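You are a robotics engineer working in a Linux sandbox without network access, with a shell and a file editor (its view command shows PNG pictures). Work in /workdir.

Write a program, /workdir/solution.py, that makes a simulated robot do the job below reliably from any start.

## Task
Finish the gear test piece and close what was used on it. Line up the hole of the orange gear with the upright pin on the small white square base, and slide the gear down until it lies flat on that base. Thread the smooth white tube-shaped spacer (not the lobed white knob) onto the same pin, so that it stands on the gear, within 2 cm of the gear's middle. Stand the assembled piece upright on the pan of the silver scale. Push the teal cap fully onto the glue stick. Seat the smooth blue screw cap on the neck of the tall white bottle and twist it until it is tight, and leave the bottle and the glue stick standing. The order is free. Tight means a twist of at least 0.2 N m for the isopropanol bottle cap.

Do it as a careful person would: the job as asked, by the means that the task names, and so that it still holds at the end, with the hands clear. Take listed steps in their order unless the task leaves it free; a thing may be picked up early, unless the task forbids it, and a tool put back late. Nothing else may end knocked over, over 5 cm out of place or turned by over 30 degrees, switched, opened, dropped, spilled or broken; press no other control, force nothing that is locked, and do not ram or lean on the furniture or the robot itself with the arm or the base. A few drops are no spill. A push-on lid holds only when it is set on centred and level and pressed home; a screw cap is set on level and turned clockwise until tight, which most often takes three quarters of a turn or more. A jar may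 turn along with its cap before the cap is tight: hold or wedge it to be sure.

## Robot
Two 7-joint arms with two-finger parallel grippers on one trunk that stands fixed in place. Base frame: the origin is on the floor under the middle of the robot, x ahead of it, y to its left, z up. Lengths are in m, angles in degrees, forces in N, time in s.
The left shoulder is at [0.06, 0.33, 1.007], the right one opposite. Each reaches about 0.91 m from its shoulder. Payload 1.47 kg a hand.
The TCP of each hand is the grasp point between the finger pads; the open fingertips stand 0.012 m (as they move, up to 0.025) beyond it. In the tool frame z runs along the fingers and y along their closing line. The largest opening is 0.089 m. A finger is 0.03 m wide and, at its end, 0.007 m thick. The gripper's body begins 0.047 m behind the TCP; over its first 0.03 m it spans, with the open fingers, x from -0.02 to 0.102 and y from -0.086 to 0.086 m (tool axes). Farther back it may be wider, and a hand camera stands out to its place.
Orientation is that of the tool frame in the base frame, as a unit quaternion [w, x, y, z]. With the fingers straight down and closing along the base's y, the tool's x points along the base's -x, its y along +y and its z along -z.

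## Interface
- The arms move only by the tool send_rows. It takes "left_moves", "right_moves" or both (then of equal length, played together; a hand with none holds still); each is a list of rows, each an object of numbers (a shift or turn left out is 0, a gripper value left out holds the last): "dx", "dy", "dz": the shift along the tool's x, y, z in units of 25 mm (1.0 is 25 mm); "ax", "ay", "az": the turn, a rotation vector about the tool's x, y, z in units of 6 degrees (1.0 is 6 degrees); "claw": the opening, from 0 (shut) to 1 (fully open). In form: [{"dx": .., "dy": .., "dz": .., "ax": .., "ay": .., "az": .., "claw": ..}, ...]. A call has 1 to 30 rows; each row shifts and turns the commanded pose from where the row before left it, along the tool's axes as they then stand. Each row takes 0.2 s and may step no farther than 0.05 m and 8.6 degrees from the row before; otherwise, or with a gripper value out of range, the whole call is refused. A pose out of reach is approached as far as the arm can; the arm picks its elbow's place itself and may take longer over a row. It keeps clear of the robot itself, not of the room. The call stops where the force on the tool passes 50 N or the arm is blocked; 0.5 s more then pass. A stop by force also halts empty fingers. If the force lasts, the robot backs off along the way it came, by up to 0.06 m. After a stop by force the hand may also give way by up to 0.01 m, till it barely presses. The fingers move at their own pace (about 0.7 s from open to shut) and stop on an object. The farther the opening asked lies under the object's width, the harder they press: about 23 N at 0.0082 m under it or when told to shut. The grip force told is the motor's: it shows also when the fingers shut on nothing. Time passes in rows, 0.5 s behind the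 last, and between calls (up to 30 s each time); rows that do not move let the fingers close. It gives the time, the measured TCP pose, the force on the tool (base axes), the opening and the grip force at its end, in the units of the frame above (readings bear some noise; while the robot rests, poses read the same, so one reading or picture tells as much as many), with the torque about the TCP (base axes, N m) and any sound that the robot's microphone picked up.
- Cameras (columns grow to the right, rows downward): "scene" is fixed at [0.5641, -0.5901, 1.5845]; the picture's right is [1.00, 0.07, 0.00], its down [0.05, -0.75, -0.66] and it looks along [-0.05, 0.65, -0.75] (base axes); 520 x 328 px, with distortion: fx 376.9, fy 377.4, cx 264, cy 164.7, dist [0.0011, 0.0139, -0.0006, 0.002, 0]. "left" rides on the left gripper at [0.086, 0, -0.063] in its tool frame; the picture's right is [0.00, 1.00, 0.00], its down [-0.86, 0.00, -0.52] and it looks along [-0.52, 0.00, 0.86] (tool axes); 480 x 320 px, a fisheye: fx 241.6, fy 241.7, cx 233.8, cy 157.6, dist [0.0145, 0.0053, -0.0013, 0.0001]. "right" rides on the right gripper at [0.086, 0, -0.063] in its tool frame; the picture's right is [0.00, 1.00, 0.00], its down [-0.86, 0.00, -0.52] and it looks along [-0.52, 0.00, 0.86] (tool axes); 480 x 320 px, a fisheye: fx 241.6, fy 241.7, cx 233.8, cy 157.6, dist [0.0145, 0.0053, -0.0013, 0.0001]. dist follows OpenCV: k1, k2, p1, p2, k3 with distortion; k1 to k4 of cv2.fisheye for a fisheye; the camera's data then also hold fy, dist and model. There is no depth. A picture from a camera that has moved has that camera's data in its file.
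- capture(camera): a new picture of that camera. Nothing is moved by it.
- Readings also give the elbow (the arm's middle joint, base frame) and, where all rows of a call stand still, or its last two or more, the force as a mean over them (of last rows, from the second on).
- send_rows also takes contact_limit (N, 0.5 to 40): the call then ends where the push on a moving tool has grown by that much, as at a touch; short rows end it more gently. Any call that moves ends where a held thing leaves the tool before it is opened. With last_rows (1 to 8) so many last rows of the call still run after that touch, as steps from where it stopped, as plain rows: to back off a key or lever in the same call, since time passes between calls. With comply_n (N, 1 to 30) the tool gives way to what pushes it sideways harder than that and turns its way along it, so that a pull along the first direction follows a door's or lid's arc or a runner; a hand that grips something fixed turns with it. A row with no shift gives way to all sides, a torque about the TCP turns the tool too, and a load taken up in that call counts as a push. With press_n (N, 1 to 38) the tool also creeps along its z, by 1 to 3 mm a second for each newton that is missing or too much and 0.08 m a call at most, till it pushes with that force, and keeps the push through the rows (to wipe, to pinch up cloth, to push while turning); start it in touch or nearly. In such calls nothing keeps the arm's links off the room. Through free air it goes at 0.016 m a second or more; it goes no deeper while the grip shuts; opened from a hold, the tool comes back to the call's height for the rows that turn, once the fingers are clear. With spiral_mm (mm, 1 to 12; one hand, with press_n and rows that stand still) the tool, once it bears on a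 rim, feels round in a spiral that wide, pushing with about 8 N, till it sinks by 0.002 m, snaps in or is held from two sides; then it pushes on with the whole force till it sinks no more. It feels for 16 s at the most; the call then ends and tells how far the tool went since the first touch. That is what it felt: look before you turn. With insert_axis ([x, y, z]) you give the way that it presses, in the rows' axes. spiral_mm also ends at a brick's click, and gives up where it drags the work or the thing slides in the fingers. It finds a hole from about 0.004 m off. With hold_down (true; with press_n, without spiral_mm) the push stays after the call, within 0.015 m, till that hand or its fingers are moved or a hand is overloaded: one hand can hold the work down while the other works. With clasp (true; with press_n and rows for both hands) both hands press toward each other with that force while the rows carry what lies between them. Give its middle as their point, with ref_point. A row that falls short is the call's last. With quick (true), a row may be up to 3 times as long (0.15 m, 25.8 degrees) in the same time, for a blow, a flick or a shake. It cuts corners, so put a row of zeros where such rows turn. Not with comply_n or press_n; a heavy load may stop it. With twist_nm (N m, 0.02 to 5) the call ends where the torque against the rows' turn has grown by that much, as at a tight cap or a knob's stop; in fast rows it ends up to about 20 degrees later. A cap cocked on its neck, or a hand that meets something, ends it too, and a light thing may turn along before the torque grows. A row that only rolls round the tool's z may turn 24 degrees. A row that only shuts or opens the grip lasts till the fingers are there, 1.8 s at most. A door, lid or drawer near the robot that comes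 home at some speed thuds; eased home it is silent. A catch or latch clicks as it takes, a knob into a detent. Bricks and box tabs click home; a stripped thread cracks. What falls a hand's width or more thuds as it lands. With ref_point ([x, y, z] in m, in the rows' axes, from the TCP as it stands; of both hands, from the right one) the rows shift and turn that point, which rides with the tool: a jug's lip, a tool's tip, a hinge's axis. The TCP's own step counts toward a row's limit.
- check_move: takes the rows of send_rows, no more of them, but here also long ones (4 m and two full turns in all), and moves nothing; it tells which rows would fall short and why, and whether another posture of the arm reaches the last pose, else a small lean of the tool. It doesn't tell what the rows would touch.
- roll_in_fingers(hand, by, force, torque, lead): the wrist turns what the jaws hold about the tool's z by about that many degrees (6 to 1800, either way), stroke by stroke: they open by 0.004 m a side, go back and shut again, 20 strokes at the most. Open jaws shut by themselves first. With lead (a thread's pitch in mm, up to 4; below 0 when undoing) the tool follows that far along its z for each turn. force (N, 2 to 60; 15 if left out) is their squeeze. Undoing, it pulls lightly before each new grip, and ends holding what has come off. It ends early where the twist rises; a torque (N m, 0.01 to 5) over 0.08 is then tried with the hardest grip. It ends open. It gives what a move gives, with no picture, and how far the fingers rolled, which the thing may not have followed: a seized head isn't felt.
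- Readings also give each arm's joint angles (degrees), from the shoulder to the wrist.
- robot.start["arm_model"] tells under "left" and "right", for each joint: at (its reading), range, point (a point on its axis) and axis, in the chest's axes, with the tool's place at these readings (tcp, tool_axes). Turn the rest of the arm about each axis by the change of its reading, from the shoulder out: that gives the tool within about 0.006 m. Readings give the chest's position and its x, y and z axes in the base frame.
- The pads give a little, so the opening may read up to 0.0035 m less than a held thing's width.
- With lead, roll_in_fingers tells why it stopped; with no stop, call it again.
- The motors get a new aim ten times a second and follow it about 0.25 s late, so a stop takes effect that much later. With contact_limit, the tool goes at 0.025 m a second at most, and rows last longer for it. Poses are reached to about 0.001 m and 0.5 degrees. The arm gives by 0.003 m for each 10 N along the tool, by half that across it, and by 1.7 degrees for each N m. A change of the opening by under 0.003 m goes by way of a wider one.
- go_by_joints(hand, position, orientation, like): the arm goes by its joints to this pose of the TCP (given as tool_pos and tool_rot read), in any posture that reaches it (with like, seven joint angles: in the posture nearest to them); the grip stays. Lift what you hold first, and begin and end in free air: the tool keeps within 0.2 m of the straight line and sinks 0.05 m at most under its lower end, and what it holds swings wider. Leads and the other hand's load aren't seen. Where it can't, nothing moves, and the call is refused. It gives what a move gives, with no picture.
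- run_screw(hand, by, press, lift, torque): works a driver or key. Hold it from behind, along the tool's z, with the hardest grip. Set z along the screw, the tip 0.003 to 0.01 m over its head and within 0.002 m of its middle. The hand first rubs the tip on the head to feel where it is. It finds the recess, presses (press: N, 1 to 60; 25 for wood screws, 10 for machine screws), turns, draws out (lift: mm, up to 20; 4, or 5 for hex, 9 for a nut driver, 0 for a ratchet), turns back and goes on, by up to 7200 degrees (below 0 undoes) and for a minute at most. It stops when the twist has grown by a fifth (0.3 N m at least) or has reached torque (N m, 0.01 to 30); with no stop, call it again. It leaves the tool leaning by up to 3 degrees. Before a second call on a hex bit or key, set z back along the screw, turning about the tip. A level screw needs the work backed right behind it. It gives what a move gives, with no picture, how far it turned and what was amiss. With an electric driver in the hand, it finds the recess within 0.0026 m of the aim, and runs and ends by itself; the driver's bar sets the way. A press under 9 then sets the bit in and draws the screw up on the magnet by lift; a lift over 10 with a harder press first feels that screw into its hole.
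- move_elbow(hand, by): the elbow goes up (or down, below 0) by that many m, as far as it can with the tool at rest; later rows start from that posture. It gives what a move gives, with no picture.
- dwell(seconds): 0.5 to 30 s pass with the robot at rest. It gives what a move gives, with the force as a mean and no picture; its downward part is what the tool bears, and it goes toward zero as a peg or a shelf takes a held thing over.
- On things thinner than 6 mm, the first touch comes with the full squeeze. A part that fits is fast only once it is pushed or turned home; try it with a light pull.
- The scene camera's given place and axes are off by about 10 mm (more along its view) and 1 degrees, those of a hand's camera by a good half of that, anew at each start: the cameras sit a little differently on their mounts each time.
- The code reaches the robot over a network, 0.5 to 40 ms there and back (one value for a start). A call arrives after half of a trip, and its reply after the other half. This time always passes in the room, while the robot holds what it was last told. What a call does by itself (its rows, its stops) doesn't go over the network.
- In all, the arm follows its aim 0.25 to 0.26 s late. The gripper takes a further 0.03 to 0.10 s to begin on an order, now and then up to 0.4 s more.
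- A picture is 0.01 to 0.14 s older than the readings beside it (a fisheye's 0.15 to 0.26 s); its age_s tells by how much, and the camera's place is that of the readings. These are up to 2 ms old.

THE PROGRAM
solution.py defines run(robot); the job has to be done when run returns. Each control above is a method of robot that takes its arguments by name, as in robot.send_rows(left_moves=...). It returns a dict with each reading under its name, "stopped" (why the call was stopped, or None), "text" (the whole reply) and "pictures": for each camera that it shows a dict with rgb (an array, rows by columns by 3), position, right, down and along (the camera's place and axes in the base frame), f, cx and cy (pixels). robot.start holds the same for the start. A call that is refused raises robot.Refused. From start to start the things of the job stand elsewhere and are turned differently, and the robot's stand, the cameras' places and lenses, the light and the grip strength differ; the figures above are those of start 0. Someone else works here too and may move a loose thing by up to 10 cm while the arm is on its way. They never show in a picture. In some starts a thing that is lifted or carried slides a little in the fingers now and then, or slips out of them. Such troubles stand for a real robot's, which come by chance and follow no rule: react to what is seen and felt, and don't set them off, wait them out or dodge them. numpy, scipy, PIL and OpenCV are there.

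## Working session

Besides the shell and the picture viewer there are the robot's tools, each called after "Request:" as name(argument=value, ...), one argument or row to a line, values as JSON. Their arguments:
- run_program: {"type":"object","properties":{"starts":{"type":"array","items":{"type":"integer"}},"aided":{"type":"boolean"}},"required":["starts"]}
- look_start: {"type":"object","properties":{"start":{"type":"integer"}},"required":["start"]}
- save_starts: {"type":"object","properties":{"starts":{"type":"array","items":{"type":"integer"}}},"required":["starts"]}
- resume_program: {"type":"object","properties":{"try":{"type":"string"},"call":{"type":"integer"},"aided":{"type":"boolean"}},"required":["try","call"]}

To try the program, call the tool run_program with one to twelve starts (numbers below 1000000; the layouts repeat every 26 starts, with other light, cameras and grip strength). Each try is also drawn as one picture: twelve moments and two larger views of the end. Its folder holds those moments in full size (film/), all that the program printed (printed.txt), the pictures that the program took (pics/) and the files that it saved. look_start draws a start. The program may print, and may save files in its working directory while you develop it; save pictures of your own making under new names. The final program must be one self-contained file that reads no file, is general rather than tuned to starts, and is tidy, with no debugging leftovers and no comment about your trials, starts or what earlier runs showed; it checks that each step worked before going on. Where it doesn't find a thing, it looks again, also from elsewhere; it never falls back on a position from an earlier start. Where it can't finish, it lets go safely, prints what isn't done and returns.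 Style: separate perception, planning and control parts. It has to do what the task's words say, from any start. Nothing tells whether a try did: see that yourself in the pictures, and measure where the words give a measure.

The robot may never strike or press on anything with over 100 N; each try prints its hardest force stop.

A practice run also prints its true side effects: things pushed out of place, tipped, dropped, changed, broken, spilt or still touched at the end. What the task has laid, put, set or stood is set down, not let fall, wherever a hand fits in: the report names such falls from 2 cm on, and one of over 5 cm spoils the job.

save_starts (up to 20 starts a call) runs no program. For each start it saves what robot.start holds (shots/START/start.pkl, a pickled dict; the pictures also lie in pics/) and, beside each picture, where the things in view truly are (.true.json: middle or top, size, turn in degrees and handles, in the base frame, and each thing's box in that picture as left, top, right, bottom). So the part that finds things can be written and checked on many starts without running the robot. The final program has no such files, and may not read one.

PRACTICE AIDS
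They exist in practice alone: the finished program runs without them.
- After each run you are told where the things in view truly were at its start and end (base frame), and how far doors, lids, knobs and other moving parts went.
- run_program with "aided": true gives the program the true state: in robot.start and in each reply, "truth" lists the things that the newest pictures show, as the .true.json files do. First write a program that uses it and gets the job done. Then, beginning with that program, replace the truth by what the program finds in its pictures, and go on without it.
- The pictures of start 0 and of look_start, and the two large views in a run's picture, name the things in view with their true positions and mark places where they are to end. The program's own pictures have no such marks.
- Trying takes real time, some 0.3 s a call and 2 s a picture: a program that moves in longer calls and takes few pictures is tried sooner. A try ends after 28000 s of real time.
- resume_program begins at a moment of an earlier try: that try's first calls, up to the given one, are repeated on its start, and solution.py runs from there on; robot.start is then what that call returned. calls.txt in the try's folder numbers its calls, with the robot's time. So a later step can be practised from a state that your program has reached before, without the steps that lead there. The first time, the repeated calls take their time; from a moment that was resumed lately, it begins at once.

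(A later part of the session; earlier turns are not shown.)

```bash
cd /workdir; cat src/p1_see.py
```

```text
# --------------------------------------------------------------------------------------
# Perception: camera calibration, a search by colour, and outlines fitted to edges
# --------------------------------------------------------------------------------------

CAMERA_IN_TOOL = np.array([0.0862, 0.0, -0.063])
CAMERA_AXES = Rotation.from_euler("YZ", [-31.14, 90.0], degrees=True).as_matrix()
WORK_AREA = ((0.2, 1.0), (-0.6, 0.75))
WITHIN_REACH = ((0.24, 0.74), (-0.55, 0.65))
MAP_CELL, TEXTURE_CELL = 0.0025, 0.00125
GOOD_FIT, FAIR_FIT = 0.5, 0.33
DEPTH_DOUBT, CROSS_DOUBT = 0.0027, 0.0007

# Mixes of red, green and blue that are high on things of these colours.
LIGHT, DARK = (0.1, 0.3, 0.6), (-0.4, -0.3, -0.3)
ORANGE, BLUE, TEAL = (0.9, 0.4, -0.8), (-0.8, 0.0, 0.8), (-0.9, 0.9, 0.0)

# The side of an outline, as seen from the camera, on which it shows.
NEAR, ALL_ROUND, FAR = 1, 0, -1


def camera_axes(picture):
    return Rotation.from_matrix(np.array([picture[key] for key in ("right", "down", "along")]).T
                                ).as_matrix()


def tool_frame_of(picture):
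    """The TCP and the tool's axes that go with a hand camera's picture."""
    axes = camera_axes(picture) @ CAMERA_AXES.T
    return np.array(picture["position"]) - axes @ CAMERA_IN_TOOL, axes


def ramp(values, start, end):
    return np.clip((values - start) / (end - start), 0.0, 1.0)


def area_around(point, reach):
    return [(middle - reach, middle + reach) for middle in point[:2]]


def level_grid(cell, height, area=WORK_AREA):
    x, y = np.meshgrid(*(np.arange(low, high, cell) for low, high in area), indexing="ij")
    return np.stack([x, y, np.full_like(x, height)], -1).astype(np.float32)


def read(image, pixels, interpolation=cv2.INTER_LINEAR):
    """An image's values at a table of pixel positions; zero outside the image."""
    return cv2.remap(image, pixels.astype(np.float32), None, interpolation)


class View:
    """A hand camera's picture with the camera's corrected pose."""

    def __init__(self, hand, picture, opening):
        self.hand, self.picture = hand, picture
        self.tool_point, self.tool_axes = tool_frame_of(picture)
        self.given_point, self.given_axes = np.array(picture["position"]), camera_axes(picture)
        self.point, self.axes = self.given_point, self.given_axes
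        self.colour = cv2.GaussianBlur(picture["rgb"].astype(np.float32), (0, 0), 0.6)
        self.wood = np.zeros(3)
        self.opening = opening

    def correct(self, mount):
        """Apply the shift and turn by which the camera really sits on its mount."""
        self.point = self.given_point + self.given_axes @ mount[:3]
        self.axes = self.given_axes @ Rotation.from_rotvec(mount[3:]).as_matrix()

    def project(self, points):
        local = (points - self.point) @ self.axes
        aside = np.hypot(local[..., 0], local[..., 1])
        angle = np.minimum(np.arctan2(aside, local[..., 2]), 1.6)
        lens = self.picture
        stretch = angle * np.polyval([*lens["dist"][3::-1], 1.0], angle ** 2) / (aside + 1e-9)
        return local[..., :2] * stretch[..., None] * [lens["f"], lens["fy"]] + [lens["cx"], lens["cy"]]

    def without(self, mask, solids):
        """The mask with the pictures of these convex solids cut out."""
        mask = mask.copy()
        for corners in solids:
            hull = cv2.convexHull(np.round(self.project(corners)).astype(np.int32))
            cv2.fillConvexPoly(mask, hull, 0)
            cv2.polylines(mask, [hull], True, 0, 4)
        return mask

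    @cached_property
    def open_pixels(self):
        """1 where the picture shows the room, 0 at its border and on the hand itself."""
        rows, columns = np.indices(self.colour.shape[:2])
        lens, jaw = self.picture, self.opening / 2
        mask = np.hypot(columns - lens["cx"], rows - lens["cy"]) < 255
        mask &= (rows > 3) & (rows < 0.92 * len(rows)) & (columns > 3) & (columns < columns.max() - 3)
        boxes = [((-0.016, 0.016), (jaw, jaw + 0.013), (-0.03, fingertip_length(self.opening))),
                 ((-0.018, 0.018), (jaw, jaw + 0.045), (-0.06, -0.035))]
        solids = [self.tool_point + np.array(list(product(*box))) * [1, side, 1] @ self.tool_axes.T
                  for box in boxes for side in (1, -1)]
        return self.without(mask.astype(np.uint8), solids)

    @cached_property
    def tones(self):
        """Blueness, greenness and brightness, on a log scale that takes out the shading."""
        red, green, blue = np.moveaxis(np.log(self.colour + 4.0), -1, 0)
        return np.stack([blue - red, green - (red + blue) / 2, (red + green + blue) / 3], -1)

    @cached_property
    def classes(self):
        """How well each pixel fits each colour, judged against the bench's wood."""
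        blue, green, bright = np.moveaxis(self.tones - self.wood, -1, 0)
        grey = ramp(blue, 0.35, 0.6) * ramp(blue, 1.2, 1.0) * ramp(np.abs(green), 0.2, 0.1)
        wood = ramp(blue, -0.4, -0.28) * ramp(blue, 0.5, 0.35) * ramp(np.abs(green), 0.14, 0.08)
        warmth = self.colour @ ORANGE
        classes = {
            "wood": wood,
            "orange": ramp(warmth / np.median(warmth[wood >= 0.5 * wood.max()]).clip(20), 1.0, 1.7),
            "dark": ramp(bright, 0.1, -0.4),
            "grey": grey * ramp(bright, -0.9, -0.5),
            "white": grey * ramp(bright, -0.1, 0.3),
            "blue": ramp(blue, 1.0, 1.4) * ramp(green, 0.2, 0.1),
            "teal": ramp(blue, 0.7, 1.1) * ramp(green, 0.14, 0.25)}
        return {name: image.astype(np.float32) for name, image in classes.items()}

    def steepness(self, points):
        """The cosine of the angle from the vertical under which the points are seen."""
        return unit(self.point - points)[..., 2]


def bench_texture(view, grid):
    """The view laid flat on the bench and evened out, and where it can be trusted."""
    pixels = view.project(grid)
    flat = read(np.ascontiguousarray(view.tones[..., 2]), pixels, cv2.INTER_CUBIC)
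    fine = cv2.GaussianBlur(flat, (0, 0), 1.2) - cv2.GaussianBlur(flat, (0, 0), 6)
    fine /= np.sqrt(cv2.GaussianBlur(fine * fine, (0, 0), 10)) + 0.004
    usable = read(view.open_pixels, pixels, cv2.INTER_NEAREST) * (view.steepness(grid) > 0.62)
    return np.clip(128 + 45 * fine, 0, 255).astype(np.uint8), cv2.erode(usable, np.ones((25, 25)))


def matched_rays(views, height, levels):
    """Pairs of rays, in camera axes, that show the same patch in two views of one camera."""
    grid = level_grid(TEXTURE_CELL, height)
    textures = [bench_texture(view, grid) for view in views]
    corners = [cv2.goodFeaturesToTrack(image, 500, 0.03, 12, mask=usable, blockSize=15)
               for image, usable in textures]
    matches = []
    for a, b in combinations(range(len(views)), 2):
        if views[a].hand != views[b].hand or corners[a] is None:
            continue
        here = corners[a][read(textures[b][1], corners[a], cv2.INTER_NEAREST)[:, 0] > 0]
        if len(here) < 5:
            continue
        there, found, misfit = cv2.calcOpticalFlowPyrLK(
            textures[a][0], textures[b][0], here, None, winSize=(23, 23), maxLevel=levels)
        good = (found[:, 0] > 0) & (misfit[:, 0] < 20)
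        spots = [grid[0, 0] + TEXTURE_CELL * cells[good, 0, ::-1] @ np.eye(2, 3) for cells in (here, there)]
        matches.append([(view, unit(spot - view.point) @ view.axes)
                        for view, spot in zip((views[a], views[b]), spots)])
    return matches


def calibrate(views):
    """Find each camera's mount and the bench's height, so that all views agree on the bench.

    A patch above the bench is displaced only along its parallax, so the two directions are
    judged apart and such a patch still counts across it.
    """
    def apply(values):
        mounts = dict(zip(HANDS, values[1:].reshape(2, 6)))
        for view in views:
            view.correct(mounts[view.hand])
        return mounts

    def misfits(values, matches, tolerance):
        apply(values)
        gaps = []
        for pair in matches:
            slopes = [(rays := local @ view.axes.T) / rays[:, 2:] for view, local in pair]
            hits = [view.point + slope * (values[0] - view.point[2])
                    for (view, _), slope in zip(pair, slopes)]
            gap, parallax = hits[0] - hits[1], unit(slopes[0] - slopes[1])
            gaps += [np.sum(gap * parallax, -1), np.cross(gap, parallax)[:, 2]]
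        gaps = np.concatenate(gaps) / tolerance
        return np.concatenate([np.sign(gaps) * np.sqrt(np.log1p(gaps ** 2)),
                               values[1:] / np.tile(np.repeat([0.005, 0.01], 3), 2)])

    values = np.concatenate([[NOMINAL_BENCH_HEIGHT], np.zeros(12)])
    for levels, tolerances in ((2, (0.004, 0.001)), (1, (0.001, 0.0003))):
        matches = matched_rays(views, values[0], levels)
        for tolerance in tolerances:
            values = least_squares(misfits, values, args=(matches, tolerance), x_scale=0.001,
                                   max_nfev=15).x
        apply(values)
    return values[0], apply(values)


def colour_map(views, colour, grid):
    """How much each cell of a level grid looks like the colour, over all views that show it."""
    total, weight = 0.0, 1e-3
    for view in views:
        pixels = view.project(grid)
        shown = read(view.open_pixels, pixels, cv2.INTER_NEAREST) * view.steepness(grid) ** 4
        total, weight = total + shown * read(view.classes[colour], pixels), weight + shown
    return (total / weight).astype(np.float32)


class Bench:
    """The bench top: its outline and where clutter lies on it."""

    def __init__(self, height, views, places):
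        self.grid = level_grid(MAP_CELL, height)
        wood = (cv2.blur(colour_map(views, "wood", self.grid), (3, 3)) > 0.4).astype(np.uint8)
        patches, count = ndimage.label(cv2.morphologyEx(wood, cv2.MORPH_OPEN, np.ones((7, 7))))
        largest = patches == 1 + np.argmax(np.bincount(patches.ravel())[1:])
        top = cv2.fillConvexPoly(np.zeros_like(wood), cv2.convexHull(cv2.findNonZero(largest.astype(np.uint8))), 1)
        clutter = cv2.erode(top, np.ones((9, 9))) > wood
        for name, place in places.items():
            if name != "scale":
                margin = 0.006 + 0.3 * SHAPES[name].height
                clutter &= level_distance(self.grid, place.foot) > SHAPES[name].radius + margin
        clutter = cv2.morphologyEx(clutter.astype(np.uint8), cv2.MORPH_OPEN, np.ones((4, 4)))
        self.from_edge = ndimage.distance_transform_edt(top) * MAP_CELL
        self.from_clutter = ndimage.distance_transform_edt(clutter == 0) * MAP_CELL

    def cell(self, points):
        cells = np.round((points - self.grid[0, 0])[..., :2] / MAP_CELL).astype(int)
        return tuple(np.moveaxis(np.clip(cells, 0, np.array(self.from_edge.shape) - 1), -1, 0))

    def clutter_distance(self, points):
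        return self.from_clutter[self.cell(points)]

    def is_under(self, point):
        return self.from_edge[self.cell(point)] > 0.01

    def spots(self, margin):
        """Points of the top that lie at least this far from its edge."""
        return self.grid[::4, ::4][self.from_edge[::4, ::4] > margin].astype(float)


@dataclass(frozen=True)
class Edge:
    """A closed anticlockwise outline; the mix of red, green and blue is higher inside it."""
    points: np.ndarray
    mix: tuple
    side: int = ALL_ROUND


@dataclass(frozen=True)
class Look:
    """A thing's looks: rings (colour, height, inner radius, outer radius, weight) and edges."""
    rings: tuple
    edges: tuple
    period: float = 0.0
    on_any_shade: bool = False


def rim(radius, height, mix, side=ALL_ROUND, count=40):
    return Edge(circle(radius, count) + UP * height, mix, side)


def rounded_rectangle(sides, corner, height, mix):
    half = np.array([*sides, 0.0]) / 2
    turns = [[1, 1, 0], [-1, 1, 0], [-1, -1, 0], [1, -1, 0], [1, 1, 0]] * half
    lines = []
    for start, end in zip(turns, turns[1:]):
        cut = corner * unit(end - start)
        lines.append(np.linspace(start + cut, end - cut, 20))
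    return Edge(np.concatenate(lines) + UP * height, mix)


def teeth(root, tip, count, height, mix):
    angles = np.arange(8 * count) * 360.0 / (8 * count)
    radii = np.interp(np.cos(np.radians(count * angles)), (-0.5, 0.65), (root, tip))
    return Edge(radii[:, None] * heading(angles) + UP * height, mix)


LOOKS = {
    "gear": Look((("orange", 0.016, 0.007, 0.021, 0.7), ("orange", 0.016, 0.031, 0.038, -0.7),
                  ("dark", 0.016, 0.0, 0.002, 0.6), ("dark", 0.016, 0.008, 0.020, -1.0)),
                 (teeth(0.0232, 0.027, 18, 0.016, ORANGE), rim(0.0047, 0.016, DARK)), 20.0),
    "spacer": Look((("white", 0.025, 0.007, 0.014, 1.0), ("white", 0.025, 0.019, 0.025, -0.7),
                    ("white", 0.025, 0.0, 0.003, -0.4)),
                   (rim(0.015, 0.025, LIGHT), rim(0.0058, 0.025, DARK))),
    "axle": Look((("white", 0.007, 0.0, 0.030, 1.0), ("white", 0.007, 0.044, 0.052, -1.0)),
                 (rounded_rectangle((BASE_SIDE, BASE_SIDE), 0.003, BASE_HEIGHT, LIGHT),), 90.0, True),
    "glue cap": Look((("teal", 0.028, 0.0, 0.011, 1.0), ("teal", 0.028, 0.018, 0.024, -1.0)),
                     (rim(0.0122, 0.028, TEAL), rim(0.0121, 0.0, TEAL, NEAR))),
    "glue stick": Look((("white", 0.087, 0.0, 0.008, 0.6), ("white", 0.068, 0.0, 0.011, 0.5),
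                        ("white", 0.087, 0.018, 0.026, -0.7)),
                       (rim(0.0082, 0.087, LIGHT), rim(0.0124, 0.068, LIGHT, NEAR),
                        rim(0.0124, 0.0, DARK, NEAR, 20))),
    "bottle cap": Look((("blue", 0.016, 0.0, 0.015, 1.0), ("blue", 0.016, 0.021, 0.028, -1.0)),
                       (rim(0.0166, 0.016, BLUE), rim(0.0165, 0.0, BLUE, NEAR))),
    "bottle": Look((("grey", 0.14, 0.0, 0.030, 0.6), ("wood", 0.0, 0.045, 0.06, 0.3),
                    ("wood", 0.0, 0.0, 0.03, -0.5), ("blue", 0.166, 0.014, 0.019, 1.5)),
                   (rim(0.0128, 0.183, DARK), rim(0.017, 0.165, BLUE, NEAR, 60))),
    "scale": Look((("grey", 0.018, 0.0, 0.085, 1.0), ("wood", 0.018, 0.13, 0.15, 0.7)),
                  (rounded_rectangle(SCALE_SIDES, 0.025, 0.018, (-0.8, 0.0, 1.0)),), 180.0),
}

# The pin fills the seated gear's hole, and the seated cap runs into the blue ring on the neck.
SEATED_EDGES = {
    "gear": LOOKS["gear"].edges[:1],
    "bottle cap": (rim(0.0166, 0.016, BLUE, FAR), rim(0.017, -0.007, BLUE, NEAR)),
}


def look_of(name, seated=False):
    look = LOOKS[name]
    return replace(look, edges=SEATED_EDGES.get(name, look.edges)) if seated else look


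def colour_candidates(name, views, floor, area, count=4):
    """The best (score, foot) pairs for a thing that stands at this height within the area."""
    border = max(ring[3] for ring in LOOKS[name].rings)
    area = [(low - border, high + border) for low, high in area]
    maps, score = {}, 0.0
    for colour, height, inner, outer, weight in LOOKS[name].rings:
        if (colour, height) not in maps:
            maps[colour, height] = colour_map(views, colour, level_grid(MAP_CELL, floor + height, area))
        reach = int(outer / MAP_CELL) + 1
        radii = MAP_CELL * np.hypot(*np.mgrid[-reach:reach + 1, -reach:reach + 1])
        kernel = ((radii >= inner) & (radii <= outer)).astype(np.float32)
        score = score + weight * cv2.filter2D(maps[colour, height], -1, kernel / kernel.sum())
    inside = (slice(int(border / MAP_CELL), -int(border / MAP_CELL)),) * 2
    score, feet = score[inside], level_grid(MAP_CELL, floor, area)[inside].astype(float)
    peaks = score == ndimage.maximum_filter(score, 9)
    return [(score[peaks][k], feet[peaks][k]) for k in np.argsort(-score[peaks])[:count]]


class OutlineFit:
    """Fits a thing's edges to views, first by a grid search and then to a fraction of a pixel."""

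    def __init__(self, look, views, covers=()):
        edges, self.period, self.on_any_shade = look.edges, look.period, look.on_any_shade
        self.views = [(view, view.without(view.open_pixels, covers)) for view in views]
        self.points = np.concatenate([edge.points for edge in edges])
        self.tangents = np.concatenate([outline_tangents(edge.points) for edge in edges])
        self.owners = np.repeat(np.eye(len(edges)), [len(edge.points) for edge in edges], axis=0)
        self.mixes = self.owners @ [edge.mix for edge in edges]
        self.sides = self.owners @ [edge.side for edge in edges]

    def samples(self, foot, yaw):
        """For each view: which edge points it shows, their places and outward picture normals."""
        turn = yaw_turn(yaw)
        points, tangents = foot + self.points @ turn.T, self.tangents @ turn.T
        for view, mask in self.views:
            pixels = view.project(points)
            along = unit(view.project(points + 1e-4 * tangents) - pixels)
            facing = np.sum(np.cross(tangents, UP) * (view.point - points), -1) > 0.004
            shown = (read(mask, pixels[None], cv2.INTER_NEAREST)[0] > 0) & (view.steepness(points) > 0.45)
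            shown &= self.sides != np.where(facing, FAR, NEAR)
            if shown.any():
                yield view, shown, points[shown], along[shown, ::-1] * [-1, 1]

    def contrast(self, view, pixels, normals, mixes, span):
        """The fall of the colour mix across the edge, and the brightness there."""
        inner, outer = (read(view.colour, pixels + side * span * normals) for side in (-1, 1))
        fall = np.sum((inner - outer) * mixes, -1)
        return np.abs(fall) if self.on_any_shade else fall, 30.0 + np.mean(inner + outer, -1) / 2

    def coarse(self, foot, shifts):
        """The (foot, yaw), over these shifts and all yaws, at which the edges stand out most."""
        best = (-np.inf, foot, 0.0)
        step = np.degrees(0.0016 / np.linalg.norm(self.points[:, :2], axis=-1).max()) + 0.5
        for yaw in np.arange(0.0, max(self.period, step), step):
            total, count = np.zeros(len(shifts)), 1
            for view, shown, points, normals in self.samples(foot, yaw):
                pixels = view.project(points + shifts[:, None])
                fall, level = self.contrast(view, pixels, normals, self.mixes[shown], 1.3)
                total, count = total + np.tanh(6 * fall / level).sum(1), count + len(points)
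            if total.max() / count > best[0]:
                best = (total.max() / count, foot + shifts[total.argmax()], yaw)
        return best[1:]

    def edge_offsets(self, view, pixels, normals, mixes):
        """How far outward, in pixels, each point's edge lies, and how clear it is (0 to 1)."""
        steps = np.arange(-2.5, 2.51, 0.25)
        fall, level = self.contrast(view, pixels + steps[:, None, None] * normals, normals, mixes, 0.8)
        peak = fall.argmax(0)
        top = np.maximum(fall - 0.7 * fall.max(0), 0.0) * (np.abs(steps[:, None] - steps[peak]) < 1.3)
        clear = ramp(fall.max(0) / level.mean(0), 0.025, 0.09) * (peak > 0) * (peak < len(steps) - 1)
        return steps @ top / (top.sum(0) + 1e-9), clear

    def fine(self, foot, yaw, free_height=False):
        """The fitted place and the share of the outline that was found there.

        Blur makes an edge look a little wider or narrower than it is, so each edge may swell,
        unless the height is wanted: that shows only in the edges' size.
        """
        stiffness = np.diag([0.3, 0.3, 0.01 if free_height else 1e6, 0.01 if self.period else 1e6]
                            + [1e6 if free_height else 6.0] * self.owners.shape[1])
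        swells, quality = np.zeros(self.owners.shape[1]), 0.0
        for tolerance in (1.5, 1.0, 0.7, 0.5, 0.5):
            found = []
            for view, shown, points, normals in self.samples(foot, yaw):
                pixels = view.project(points)
                nudges = [*(0.001 * np.eye(3)), np.radians(1.0) * np.cross(UP, points - foot)]
                slopes = [np.sum((view.project(points + nudge) - pixels) * normals, -1) for nudge in nudges]
                found.append((np.column_stack([*slopes, self.owners[shown]]),
                              *self.edge_offsets(view, pixels, normals, self.mixes[shown])))
            if sum(len(rows) for rows, _, _ in found) < 0.25 * len(self.points):
                return Place(foot, yaw), 0.0
            rows, offsets, clears = map(np.concatenate, zip(*found))
            weights = clears / (1 + ((offsets - rows[:, 4:] @ swells) / tolerance) ** 2)
            step = np.linalg.solve((rows.T * weights) @ rows + stiffness, (rows.T * weights) @ offsets)
            foot, yaw, swells = foot + 0.001 * step[:3], yaw + step[3], step[4:]
            quality = np.mean(clears * (np.abs(offsets - rows @ step) < 1.0))
        return Place(foot, yaw), quality


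def outline_tangents(points):
    """Unit tangents of a closed outline, each from the nearer neighbours only."""
    ahead = np.roll(points, -1, 0) - points
    links = unit(ahead) * (np.linalg.norm(ahead, axis=-1, keepdims=True)
                           < 1.3 * np.median(np.linalg.norm(ahead, axis=-1)) + 0.001)
    return unit(links + np.roll(links, 1, 0))


def shift_grid(reach, step, *directions):
    ticks = np.arange(-reach, reach + step / 2, step)
    return np.array(list(product(ticks, repeat=len(directions)))) @ np.array(directions)


def solid(name, foot):
    """Points whose hull is the thing, taken as an upright cylinder."""
    ring = foot + circle(SHAPES[name].radius, 16)
    return np.vstack([ring, ring + UP * SHAPES[name].height])


def measure(look, foot, views, reach, covers=()):
    """The place, within reach of this foot, that best fits the edges, and the fit's quality."""
    fit = OutlineFit(look, views, covers)
    return fit.fine(*fit.coarse(foot, shift_grid(reach, max(0.001, reach / 8), *np.eye(3)[:2])))


def measure_load(load, view):
    """The load as it sits in the fingers now; a slide along the line of sight shows least well."""
    fit = OutlineFit(look_of(load.name), [view])
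    expected = view.tool_point + view.tool_axes @ load.foot
    sight = unit(expected + UP * SHAPES[load.name].height / 2 - view.point)
    shifts = shift_grid(0.008, 0.0005, np.cross(sight, view.tool_axes[:, 1]))
    shifts = (shifts[:, None] + shift_grid(0.006, 0.002, sight)).reshape(-1, 3)
    place, quality = fit.fine(*fit.coarse(expected, shifts), free_height=True)
    if quality < FAIR_FIT:
        return load
    seen = (place.foot - view.tool_point) @ view.tool_axes
    if load.seen is None:
        return replace(load, seen=seen)
    slide, sight = (seen - load.seen) * [1, 0, 1], sight @ view.tool_axes
    if np.hypot(slide @ sight / DEPTH_DOUBT, np.cross(slide, sight)[1] / CROSS_DOUBT) < 1:
        return load
    return replace(load, foot=load.foot + slide, seen=seen)


class Cameras:
    """What has been learnt of the hand cameras; it turns their pictures into views."""

    def __init__(self):
        self.mounts = {hand: np.zeros(6) for hand in HANDS}
        self.woods = {hand: np.zeros(3) for hand in HANDS}

    def view(self, hand, picture, opening):
        view = View(hand, picture, opening)
        view.correct(self.mounts[hand])
        view.wood = self.woods[hand]
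        return view

    def calibrate(self, views):
        """Learn the mounts and the wood's colour from views of the bench; returns its height."""
        height, self.mounts = calibrate(views)
        for hand in HANDS:
            own = [view for view in views if view.hand == hand]
            tones = np.concatenate([view.tones[view.open_pixels > 0] for view in own])
            self.woods[hand] = np.median(tones[(tones[:, 0] < -0.45) & (tones[:, 2] > 3.5)], axis=0)
            for view in own:
                view.wood = self.woods[hand]
        return height


class Scene:
    """Where the things stand, which of them sit on each other, and which are in a hand."""

    def __init__(self, height):
        self.height = height
        self.bench = None
        self.places = {}
        self.carried = set()

    def top(self, name):
        return self.places[name].foot[2] + SHAPES[name].height

    def beside(self, name, points):
        """How far the points lie outside the thing's footprint."""
        place = self.places[name]
        if name != "scale":
            return level_distance(points, place.foot) - SHAPES[name].radius
        local = (points - place.foot) @ yaw_turn(place.yaw)
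        return np.max(np.abs(local[..., :2]) - np.array(SCALE_SIDES) / 2, axis=-1)

    def ground(self, point):
        """The point of the bench, or of the scale's pan, that lies under this one."""
        on_pan = "scale" in self.places and self.beside("scale", point) < 0
        return np.array([*point[:2], self.top("scale") if on_pan else self.height])

    def seat(self, part):
        carrier, height = SEATS[part]
        return self.places[carrier].foot + UP * height

    def seated(self, part):
        return (part in SEATS and part in self.places and SEATS[part][0] in self.places
                and np.linalg.norm(self.places[part].foot - self.seat(part)) < 0.005)

    def pile(self, name):
        """The thing with all that it sits on or carries, from the bottom up."""
        bottom = SEATS[name][0] if self.seated(name) else name
        return [bottom] + [part for part in SEATS if SEATS[part][0] == bottom and self.seated(part)]

    def move(self, name, place):
        """Note a thing's new place; its pile goes with it."""
        shift = place.foot - self.places[name].foot
        for other in self.pile(name):
            self.places[other] = replace(self.places[other], foot=self.places[other].foot + shift)
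        self.places[name] = place

    def covers(self, name):
        """Solids that hide some of the thing from above."""
        pile = self.pile(name)
        return [solid(part, self.places[part].foot) for part in pile[pile.index(name) + 1:]]

    def locate(self, name, view, covers=()):
        """The thing's place in a view, close to where it is thought to be, and the fit's quality."""
        return measure(look_of(name, self.seated(name)), self.places[name].foot, [view], 0.008,
                       [*self.covers(name), *covers])

    def find(self, name, views, area):
        """The thing's likeliest place in the area, loose or seated, or None."""
        grounds = [(self.height, area)]
        if name != "scale" and "scale" in self.places:
            grounds.append((self.top("scale"), area_around(self.places["scale"].foot, 0.11)))
        lifts = [0.0, SEATS[name][1]] if name in SEATS else [0.0]
        best = (0.0, None)
        for (ground, within), lift in product(grounds, lifts):
            for score, foot in colour_candidates(name, views, ground + lift, within):
                if name != "scale" and abs(self.ground(foot)[2] - ground) > 0.001:
                    continue
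                if ground == self.height and name != "scale" and self.bench:
                    score *= 1.0 if self.bench.clutter_distance(foot) > 0 else 0.4
                if score > max(best[0], 0.2):
                    place, quality = measure(look_of(name, lift > 0), foot, views,
                                             0.015 if name == "scale" else 0.005)
                    if quality > GOOD_FIT and min(score, 1.0) * quality > best[0]:
                        best = (min(score, 1.0) * quality, place)
                if best[0] > 0.7:
                    return best[1]
        return best[1]

    def recognise(self, name, views, area=WITHIN_REACH):
        """Find the thing anew, and what sat on it, from the top down; False if one is missing."""
        pile, found = self.pile(name), {}
        for sought in reversed(pile[pile.index(name):]):
            found[sought] = place = self.find(sought, views, WORK_AREA if name == "scale" else area)
            if place is None:
                return False
            ground = self.ground(place.foot)
            if sought in SEATS and place.foot[2] > ground[2] + 0.003:
                carrier = SEATS[sought][0]
                found.update({part: Place(ground + UP * height) for part, (under, height) in SEATS.items()
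                              if under == carrier and height < SEATS[sought][1]})
                covers = [solid(part, place.foot) for part, place in found.items()]
                found[carrier] = Place(ground, measure(look_of(carrier), ground, views, 0.002, covers)[0].yaw)
                break
        self.places.update(found)
        return True
```

```bash
cd /workdir; cat src/p2_plan.py src/p3_ctrl.py
```

```text
# --------------------------------------------------------------------------------------
# Planning: reach, clearance, grasps, routes and free spots
# --------------------------------------------------------------------------------------

SHOULDERS = {"left": np.array([0.06, 0.33, 1.007]), "right": np.array([0.06, -0.33, 1.007])}
ARM_LENGTH, WRIST_LENGTH, WRIST_OFFSET = 0.649, 0.247, 0.076
SPIN_RANGE = (35.0, 325.0)
FINGER_PLAY = 0.018
LOOK_BACK, LOOK_ABOVE, CARRY_ABOVE = 0.04, 0.035, 0.015
ELBOW_ROOM = {"bottle": 0.15, "glue stick": 0.10}
CLUTTER_HEIGHT = 0.038
SAFE_CLEARANCE, AMPLE_CLEARANCE = 0.006, 0.03
HOLD_HEIGHT, HOLD_TILT, HOLD_SHORT, HOLD_RUN_IN = 0.105, -65.0, 0.008, 0.07


def wide_opening(name):
    return min(SHAPES[name].grip_width + FINGER_PLAY, FULL_OPENING)


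def box_points(*spans):
    ticks = [np.linspace(low, high, int(abs(high - low) / 0.02) + 2) for low, high in spans]
    return np.array(list(product(*ticks)))


@lru_cache
def hand_points(opening):
    """Points in the tool frame that fill the hand, its camera and the wrist."""
    jaw, tip, knuckle = opening / 2, fingertip_length(opening), 0.053 + 0.37 * opening
    finger = np.vstack([box_points((-0.016, 0.016), (jaw, jaw + 0.007), (tip - 0.012, tip)),
                        box_points((-0.016, 0.016), (jaw, jaw + 0.014), (-0.03, tip - 0.012)),
                        box_points((-0.018, 0.018), (jaw, knuckle), (-0.065, -0.038))])
    rings = [radius * heading(np.arange(0, 360, 15.0)) - UP * back
             for radius, back in ((0.052, 0.165), (0.06, 0.19), (0.11, 0.21))]
    return np.vstack([finger, finger * [1, -1, 1], *rings,
                      box_points((-0.022, 0.028), (-0.053, 0.053), (-0.07, -0.047)),
                      box_points((-0.036, 0.036), (-0.05, 0.05), (-0.15, -0.09)),
                      box_points((-0.057, -0.04), (-0.017, 0.017), (-0.12, -0.075)),
                      box_points((0.045, 0.11), (-0.015, 0.015), (-0.11, -0.05))])


def azimuth(hand, point):
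    away = point - SHOULDERS[hand]
    return np.degrees(np.arctan2(away[1], away[0]))


def spin(hand, pose):
    """The wrist's turn: 180 with the camera on the side away from the shoulder."""
    return (pose.yaw - azimuth(hand, pose.point)) % 360


def unwound(hand, pose):
    """The same pose with the yaw counted so that no turn crosses the wrist's stop."""
    return replace(pose, yaw=azimuth(hand, pose.point) + spin(hand, pose))


def spare_reach(hand, pose):
    """How much farther the arm could stretch, or fold, at this pose."""
    along = pose.axes[:, 2]
    inward = SHOULDERS[hand] - (pose.point - WRIST_LENGTH * along)
    stretch = np.linalg.norm(inward - WRIST_OFFSET * unit(inward - (inward @ along) * along))
    return min(ARM_LENGTH - stretch, stretch - 0.13)


def reaches(hand, pose, spare):
    return SPIN_RANGE[0] <= spin(hand, pose) <= SPIN_RANGE[1] and spare_reach(hand, pose) > spare


def parking_pose(hand):
    side = 1 if hand == "left" else -1
    return Pose(SHOULDERS[hand] + [0.25, side * 0.22, 0.10], 180.0)


def survey_poses(hand, ahead):
    """Views all over the hand's half of the bench, turned and tilted for the calibration."""
    side = 1 if hand == "left" else -1
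    tour = ((0.44, 0.18, 1.07, 40, 0), (0.46, 0.36, 1.03, 90, 0), (0.50, 0.16, 1.03, 120, 10),
            (0.40, 0.20, 1.07, 170, 15), (0.52, 0.15, 1.05, 175, 30), (0.44, 0.38, 1.05, 200, 20),
            (0.45, 0.22, 1.03, 265, 0))
    return [Pose(np.array([x + ahead, side * y, z]), side * yaw, tilt) for x, y, z, yaw, tilt in tour]


def grasp_pose(name, foot, yaw, tilt=0.0):
    """The pose at which the shut fingers hold the thing, clear of what it stands on."""
    shape, lean = SHAPES[name], np.sin(np.radians(tilt))
    tip = foot + UP * (shape.grip_above + 0.016 * abs(lean)) - 0.02 * lean * heading(yaw)
    pose = Pose(tip, yaw, tilt)
    return pose.shifted(-fingertip_length(shape.grip_width) * pose.axes[:, 2])


def look_pose(pose, top, below):
    """A pose over and behind this one that clears a top by what hangs below the TCP."""
    return pose.at_height(top + LOOK_ABOVE + below).shifted(LOOK_BACK * heading(pose.yaw))


def search_poses(hand, point):
    """Poses that look from three sides at the bench under this point, as near as is in reach."""
    inward = unit((SHOULDERS[hand] - point) * [1, 1, 0])
    for turn in (180.0, 100.0, 260.0):
        yaw = azimuth(hand, point) + turn
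        pose = Pose(point - 0.05 * heading(yaw), yaw)
        nearer = (pose.shifted(shift * inward) for shift in np.arange(0.0, 0.5, 0.02))
        yield next((pose for pose in nearer if reaches(hand, pose, 0.02)), parking_pose(hand))


def nearest_first(point):
    return sorted(HANDS, key=lambda hand: level_distance(point, SHOULDERS[hand]))


class Planner:
    """Chooses poses and routes from what is known of the scene."""

    def __init__(self, scene):
        self.scene, self.places = scene, scene.places

    def room(self, points, ignore=()):
        """Each point's distance from the things; nearness to clutter only counts as a drawback."""
        scene = self.scene
        over_clutter = points[..., 2] - scene.height - CLUTTER_HEIGHT
        room = np.maximum(scene.bench.clutter_distance(points), over_clutter).clip(SAFE_CLEARANCE)
        for name in self.places.keys() - scene.carried - set(ignore):
            gap = np.maximum(scene.beside(name, points), points[..., 2] - scene.top(name))
            room = np.minimum(room, gap)
        return room

    def clearance(self, poses, opening, load=None, ignore=()):
        points = hand_points(round(opening, 3))
        if load:
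            points = np.vstack([points, load.points])
        cloud = np.concatenate([pose.point + points @ pose.axes.T for pose in poses])
        return min(self.room(cloud, ignore).min(), AMPLE_CLEARANCE)

    def lifted_clear(self, pose, load):
        """The pose, raised as far as it takes to keep well away from everything."""
        higher = [pose.shifted(UP * rise) for rise in np.arange(0.0, 0.16, 0.02)]
        return max(higher, key=lambda pose: self.clearance([pose], FULL_OPENING, load))

    def best(self, hand, options, name, ignore, wanted_spin=180.0):
        """Of (work pose, look pose) pairs, the one in reach with the most room, or None."""
        rated, spare = [], 0.004 if self.scene.carried else 0.008
        for work, look in options:
            above = work.at_height(look.point[2])
            if not all(reaches(hand, pose, spare) for pose in (work, above, look)):
                continue
            poses = (work, work.towards(above, 0.5), above, look)
            room = self.clearance(poses, wide_opening(name), ignore=ignore)
            if room >= SAFE_CLEARANCE:
                rated.append((room - 4e-5 * abs(spin(hand, work) - wanted_spin), work, look))
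        return max(rated, key=lambda option: option[0])[1:] if rated else None

    def underneath(self, foot):
        return ["scale"] if self.scene.ground(foot)[2] > self.scene.height else []

    def grasp(self, hand, name, tilt=0.0, wanted_spin=180.0):
        """The best (grasp pose, look pose) for picking the thing up, or None."""
        place, pile = self.places[name], self.scene.pile(name)
        yaws = place.yaw + np.arange(0, 360, 90.0 if name == "axle" else 10.0)
        top, below = max(map(self.scene.top, pile)), fingertip_length(wide_opening(name))
        grasps = [grasp_pose(name, place.foot, yaw, tilt) for yaw in yaws]
        options = [(grasp, look_pose(grasp, top, below)) for grasp in grasps]
        return self.best(hand, options, name, pile + self.underneath(place.foot), wanted_spin)

    def delivery(self, hand, load, foot, top, ignore=()):
        """The best (pose, look pose) for bringing the load's foot to this point, or None."""
        poses = [load.pose_for(foot, yaw) for yaw in np.arange(0, 360, 10.0)]
        options = [(pose, look_pose(pose, top, load.below)) for pose in poses]
        return self.best(hand, options, load.name,
                         [*ignore, *self.scene.pile(load.name), *self.underneath(foot)])

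    def seating(self, hand, load):
        scene, carrier = self.scene, SEATS[load.name][0]
        return self.delivery(hand, load, scene.seat(load.name), scene.top(carrier), scene.pile(carrier))

    def weighing(self, hand, load):
        """The piece goes to the pan's middle in one low, straight move."""
        pan = self.scene.ground(self.places["scale"].foot)
        plan = self.delivery(hand, load, pan, pan[2])
        return plan and (plan[0], plan[0].shifted(UP * CARRY_ABOVE))

    def one_handed(self, name, deliver, tilts):
        """A (hand, tilt) with which one hand can both pick the thing and deliver it."""
        place = self.places[name]
        for tilt, hand in product(tilts, nearest_first(place.foot)):
            plan = self.grasp(hand, name, tilt)
            if plan and deliver(hand, Load.taken(name, place, plan[0])):
                return hand, tilt
        return None

    def holds(self, hand):
        """Side grasps on the bottle's body as (pose, run-in pose), the roomiest first."""
        foot, rated = self.places["bottle"].foot, []
        for swing in (30, 45, 60, 75, 90, -30, -45, -60, -75, -90):
            yaw = azimuth(hand, foot) + swing
            hold = Pose(foot + UP * HOLD_HEIGHT - HOLD_SHORT * heading(yaw), yaw, HOLD_TILT)
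            run_in = hold.shifted(-HOLD_RUN_IN * heading(yaw))
            room = self.clearance((hold, run_in), FULL_OPENING, ignore=self.scene.pile("bottle"))
            behind = hold.point - 0.3 * heading(yaw)
            crowding = max(0.0, 0.4 - level_distance(behind, SHOULDERS[other_hand(hand)]))
            if spare_reach(hand, hold) > 0.004 and room >= SAFE_CLEARANCE:
                rated.append((room - 2e-4 * abs(abs(swing) - 45) - 0.2 * crowding, hold, run_in))
        return [option[1:] for option in sorted(rated, key=lambda option: -option[0])]

    def free_spot(self, name, near, hands):
        """The roomy spot on the bench nearest to a point that these hands reach with ease."""
        shape, own = SHAPES[name], self.scene.pile(name)
        spots = self.scene.bench.spots(shape.radius + 0.03)
        spots = spots[self.room(spots, own) > shape.radius + 0.025]
        spots = spots[self.room(spots + UP * 0.07, own + ["scale"]) >= AMPLE_CLEARANCE]
        for other in self.places.keys() - {"scale", *own}:
            apart = max(ELBOW_ROOM.get(name, 0.0), ELBOW_ROOM.get(other, 0.0))
            spots = spots[level_distance(spots, self.places[other].foot) > apart]
        for spot in spots[np.argsort(level_distance(spots, near))]:
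            over = Pose(spot + UP * (shape.height + 0.05), 0.0)
            if all(spare_reach(hand, over) > 0.035 for hand in hands):
                return spot
        raise Trouble(f"there is no room for the {name}")

    def route(self, hand, start, goal, opening, load, level):
        """Waypoints from start to goal: up, across as near the wanted level as is clear, down."""
        start, goal = unwound(hand, start), unwound(hand, goal)
        aside = np.cross(UP, unit((goal.point - start.point) * [1, 1, 0]))
        options = product((0.0, 0.02, 0.04, 0.07, 0.10, 0.14, 0.18, 0.22, 0.26, -0.04, -0.08, -0.14),
                          (0.0, 0.06, -0.06, 0.12, -0.12, 0.2, -0.2))
        best = (-np.inf, [goal])
        for rise, detour in sorted(options, key=lambda option: 3 * abs(option[0]) + abs(option[1])):
            first = start.at_height(max(level + rise, start.point[2]))
            last = goal.at_height(max(level + rise, goal.point[2]))
            via = first.towards(last, 0.5).shifted(detour * aside)
            if min(spare_reach(hand, pose) for pose in (first, via, last)) < 0.002:
                continue
            if detour and not self.scene.bench.is_under(via.point):
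                continue
            count = int(max(np.linalg.norm(first.point - via.point) / 0.015,
                            abs(via.yaw - first.yaw) / 8)) + 2
            poses = [a.towards(b, share) for a, b in ((first, via), (via, last))
                     for share in np.linspace(0, 1, count)]
            room = self.clearance(poses, opening, load)
            if room > best[0]:
                best = (room, [first, via, last, goal])
            if room >= 0.012:
                break
        return best[1]


# --------------------------------------------------------------------------------------
# Control: rows for the arms, gentle contact, the fingers and the cameras
# --------------------------------------------------------------------------------------

ROW_SHIFT, ROW_TURN, ROWS_PER_CALL = 0.025, 6.0, 29
STILL = {"dx": 0.0}
TOUCH = 4.0


class Arms:
    """Moves the hands through poses and reads them back."""

    def __init__(self, robot):
        self.robot = robot
        self.readings = robot.start
        self.corrections = {}
        for hand in HANDS:
            self.align(hand, robot.start["pictures"][hand])

    def call(self, control, **arguments):
        try:
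            reply = getattr(self.robot, control)(**arguments)
        except self.robot.Refused as refusal:
            raise Trouble(f"{control} was refused: {refusal}") from refusal
        if "left_tool_pos" in reply:
            self.readings = reply
        return reply

    def read_frame(self, hand):
        turn = Rotation.from_quat(np.roll(self.readings[f"{hand}_tool_rot"], -1))
        return np.array(self.readings[f"{hand}_tool_pos"]), turn.as_matrix()

    def align(self, hand, picture):
        """Count the tool's pose from now on in the frame in which the pictures are placed."""
        point, axes = self.read_frame(hand)
        seen_point, seen_axes = tool_frame_of(picture)
        self.corrections[hand] = (seen_point - point, seen_axes @ axes.T)

    def frame(self, hand):
        (point, axes), (shift, turn) = self.read_frame(hand), self.corrections[hand]
        return point + shift, turn @ axes

    def pose(self, hand):
        point, axes = self.frame(hand)
        yaw, tilt = np.degrees(np.arctan2([-axes[0, 1], axes[2, 0]], [axes[1, 1], -axes[2, 2]]))
        return unwound(hand, Pose(point, yaw, tilt))

    def opening(self, hand):
        return self.readings[f"{hand}_width"]

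    def picture(self, hand):
        self.call("dwell", seconds=0.5)
        picture = self.call("capture", camera=hand)["pictures"][hand]
        self.align(hand, picture)
        return picture

    def rows(self, hand, waypoints, step=0.035):
        point, axes = self.frame(hand)
        start, rows = self.pose(hand), []
        for goal in (unwound(hand, waypoint) for waypoint in waypoints):
            turn = np.hypot(goal.yaw - start.yaw, goal.tilt - start.tilt)
            count = int(max(np.linalg.norm(goal.point - start.point) / step, turn / 7.5)) + 1
            for pose in (start.towards(goal, (k + 1) / count) for k in range(count)):
                shift = (pose.point - point) @ axes / ROW_SHIFT
                roll = Rotation.from_matrix(axes.T @ pose.axes).as_rotvec(degrees=True) / ROW_TURN
                rows.append(dict(zip(("dx", "dy", "dz", "ax", "ay", "az"),
                                     map(float, (*shift, *roll)))))
                point, axes = pose.point, pose.axes
            start = goal
        return rows

    def play(self, rows_by_hand, **options):
        """Send the rows of one or both hands; returns why they were stopped, or None."""
        count = max(map(len, rows_by_hand.values()))
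        for first in range(0, count, ROWS_PER_CALL):
            size = min(ROWS_PER_CALL, count - first) + 1
            moves = {f"{hand}_moves": (rows[first:first + size - 1] + [STILL] * size)[:size]
                     for hand, rows in rows_by_hand.items()}
            stopped = self.call("send_rows", **moves, **options)["stopped"]
            if stopped:
                return stopped
        return None

    def move(self, routes, step=0.035):
        """Take each hand along its waypoints through free air."""
        stopped = self.play({hand: self.rows(hand, route, step) for hand, route in routes.items()})
        if stopped:
            raise Trouble(f"the move was stopped: {stopped}")
        for hand, route in routes.items():
            if np.linalg.norm(self.pose(hand).point - route[-1].point) > 0.01:
                raise Trouble(f"the {hand} hand fell short of its aim")

    def can_follow(self, hand, route):
        rows = self.rows(hand, route, step=0.2)
        merged = self.call("check_move", **{f"{hand}_moves": rows[:30]})
        return len(rows) <= 30 and not any("fall short" in key for key in merged)

    def settle(self, hand, pose):
        """Work off the last millimetre that a move leaves."""
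        for _ in range(5):
            error = pose.point - self.pose(hand).point
            if np.linalg.norm(error[:2]) < 0.0004 and abs(error[2]) < 0.0007:
                return
            self.move({hand: [pose.shifted(-0.2 * error)]})

    def feel_towards(self, hand, pose):
        """Go slowly until the pose or a touch; returns whether it touched."""
        return bool(self.play({hand: self.rows(hand, [pose], 0.003)}, contact_limit=TOUCH))

    def height_over(self, hand, pose):
        return self.pose(hand).point[2] - pose.point[2]

    def press(self, hand, force, **options):
        """Push along the fingers for a moment; returns the sounds that were heard."""
        self.play({hand: [STILL] * 10}, press_n=force, **options)
        return str(self.readings.get("heard", ""))

    def set_opening(self, hand, opening):
        self.call("send_rows", **{f"{hand}_moves": [{"claw": float(opening / FULL_OPENING)}]})

    def holds(self, hand, width):
        return abs(self.opening(hand) - width) < 0.004 and self.readings[f"{hand}_finger_force"] > 5

    def wind(self, hand, angle):
        """Roll the tool clockwise about its fingers."""
        self.play({hand: [{"az": angle / ROW_TURN}]})

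    def twist(self, hand):
        """The torque about the vertical between the hand and what it holds."""
        samples = [self.call("dwell", seconds=0.5)[f"{hand}_wrist_torque"][2] for _ in range(3)]
        return abs(np.mean(samples))
```

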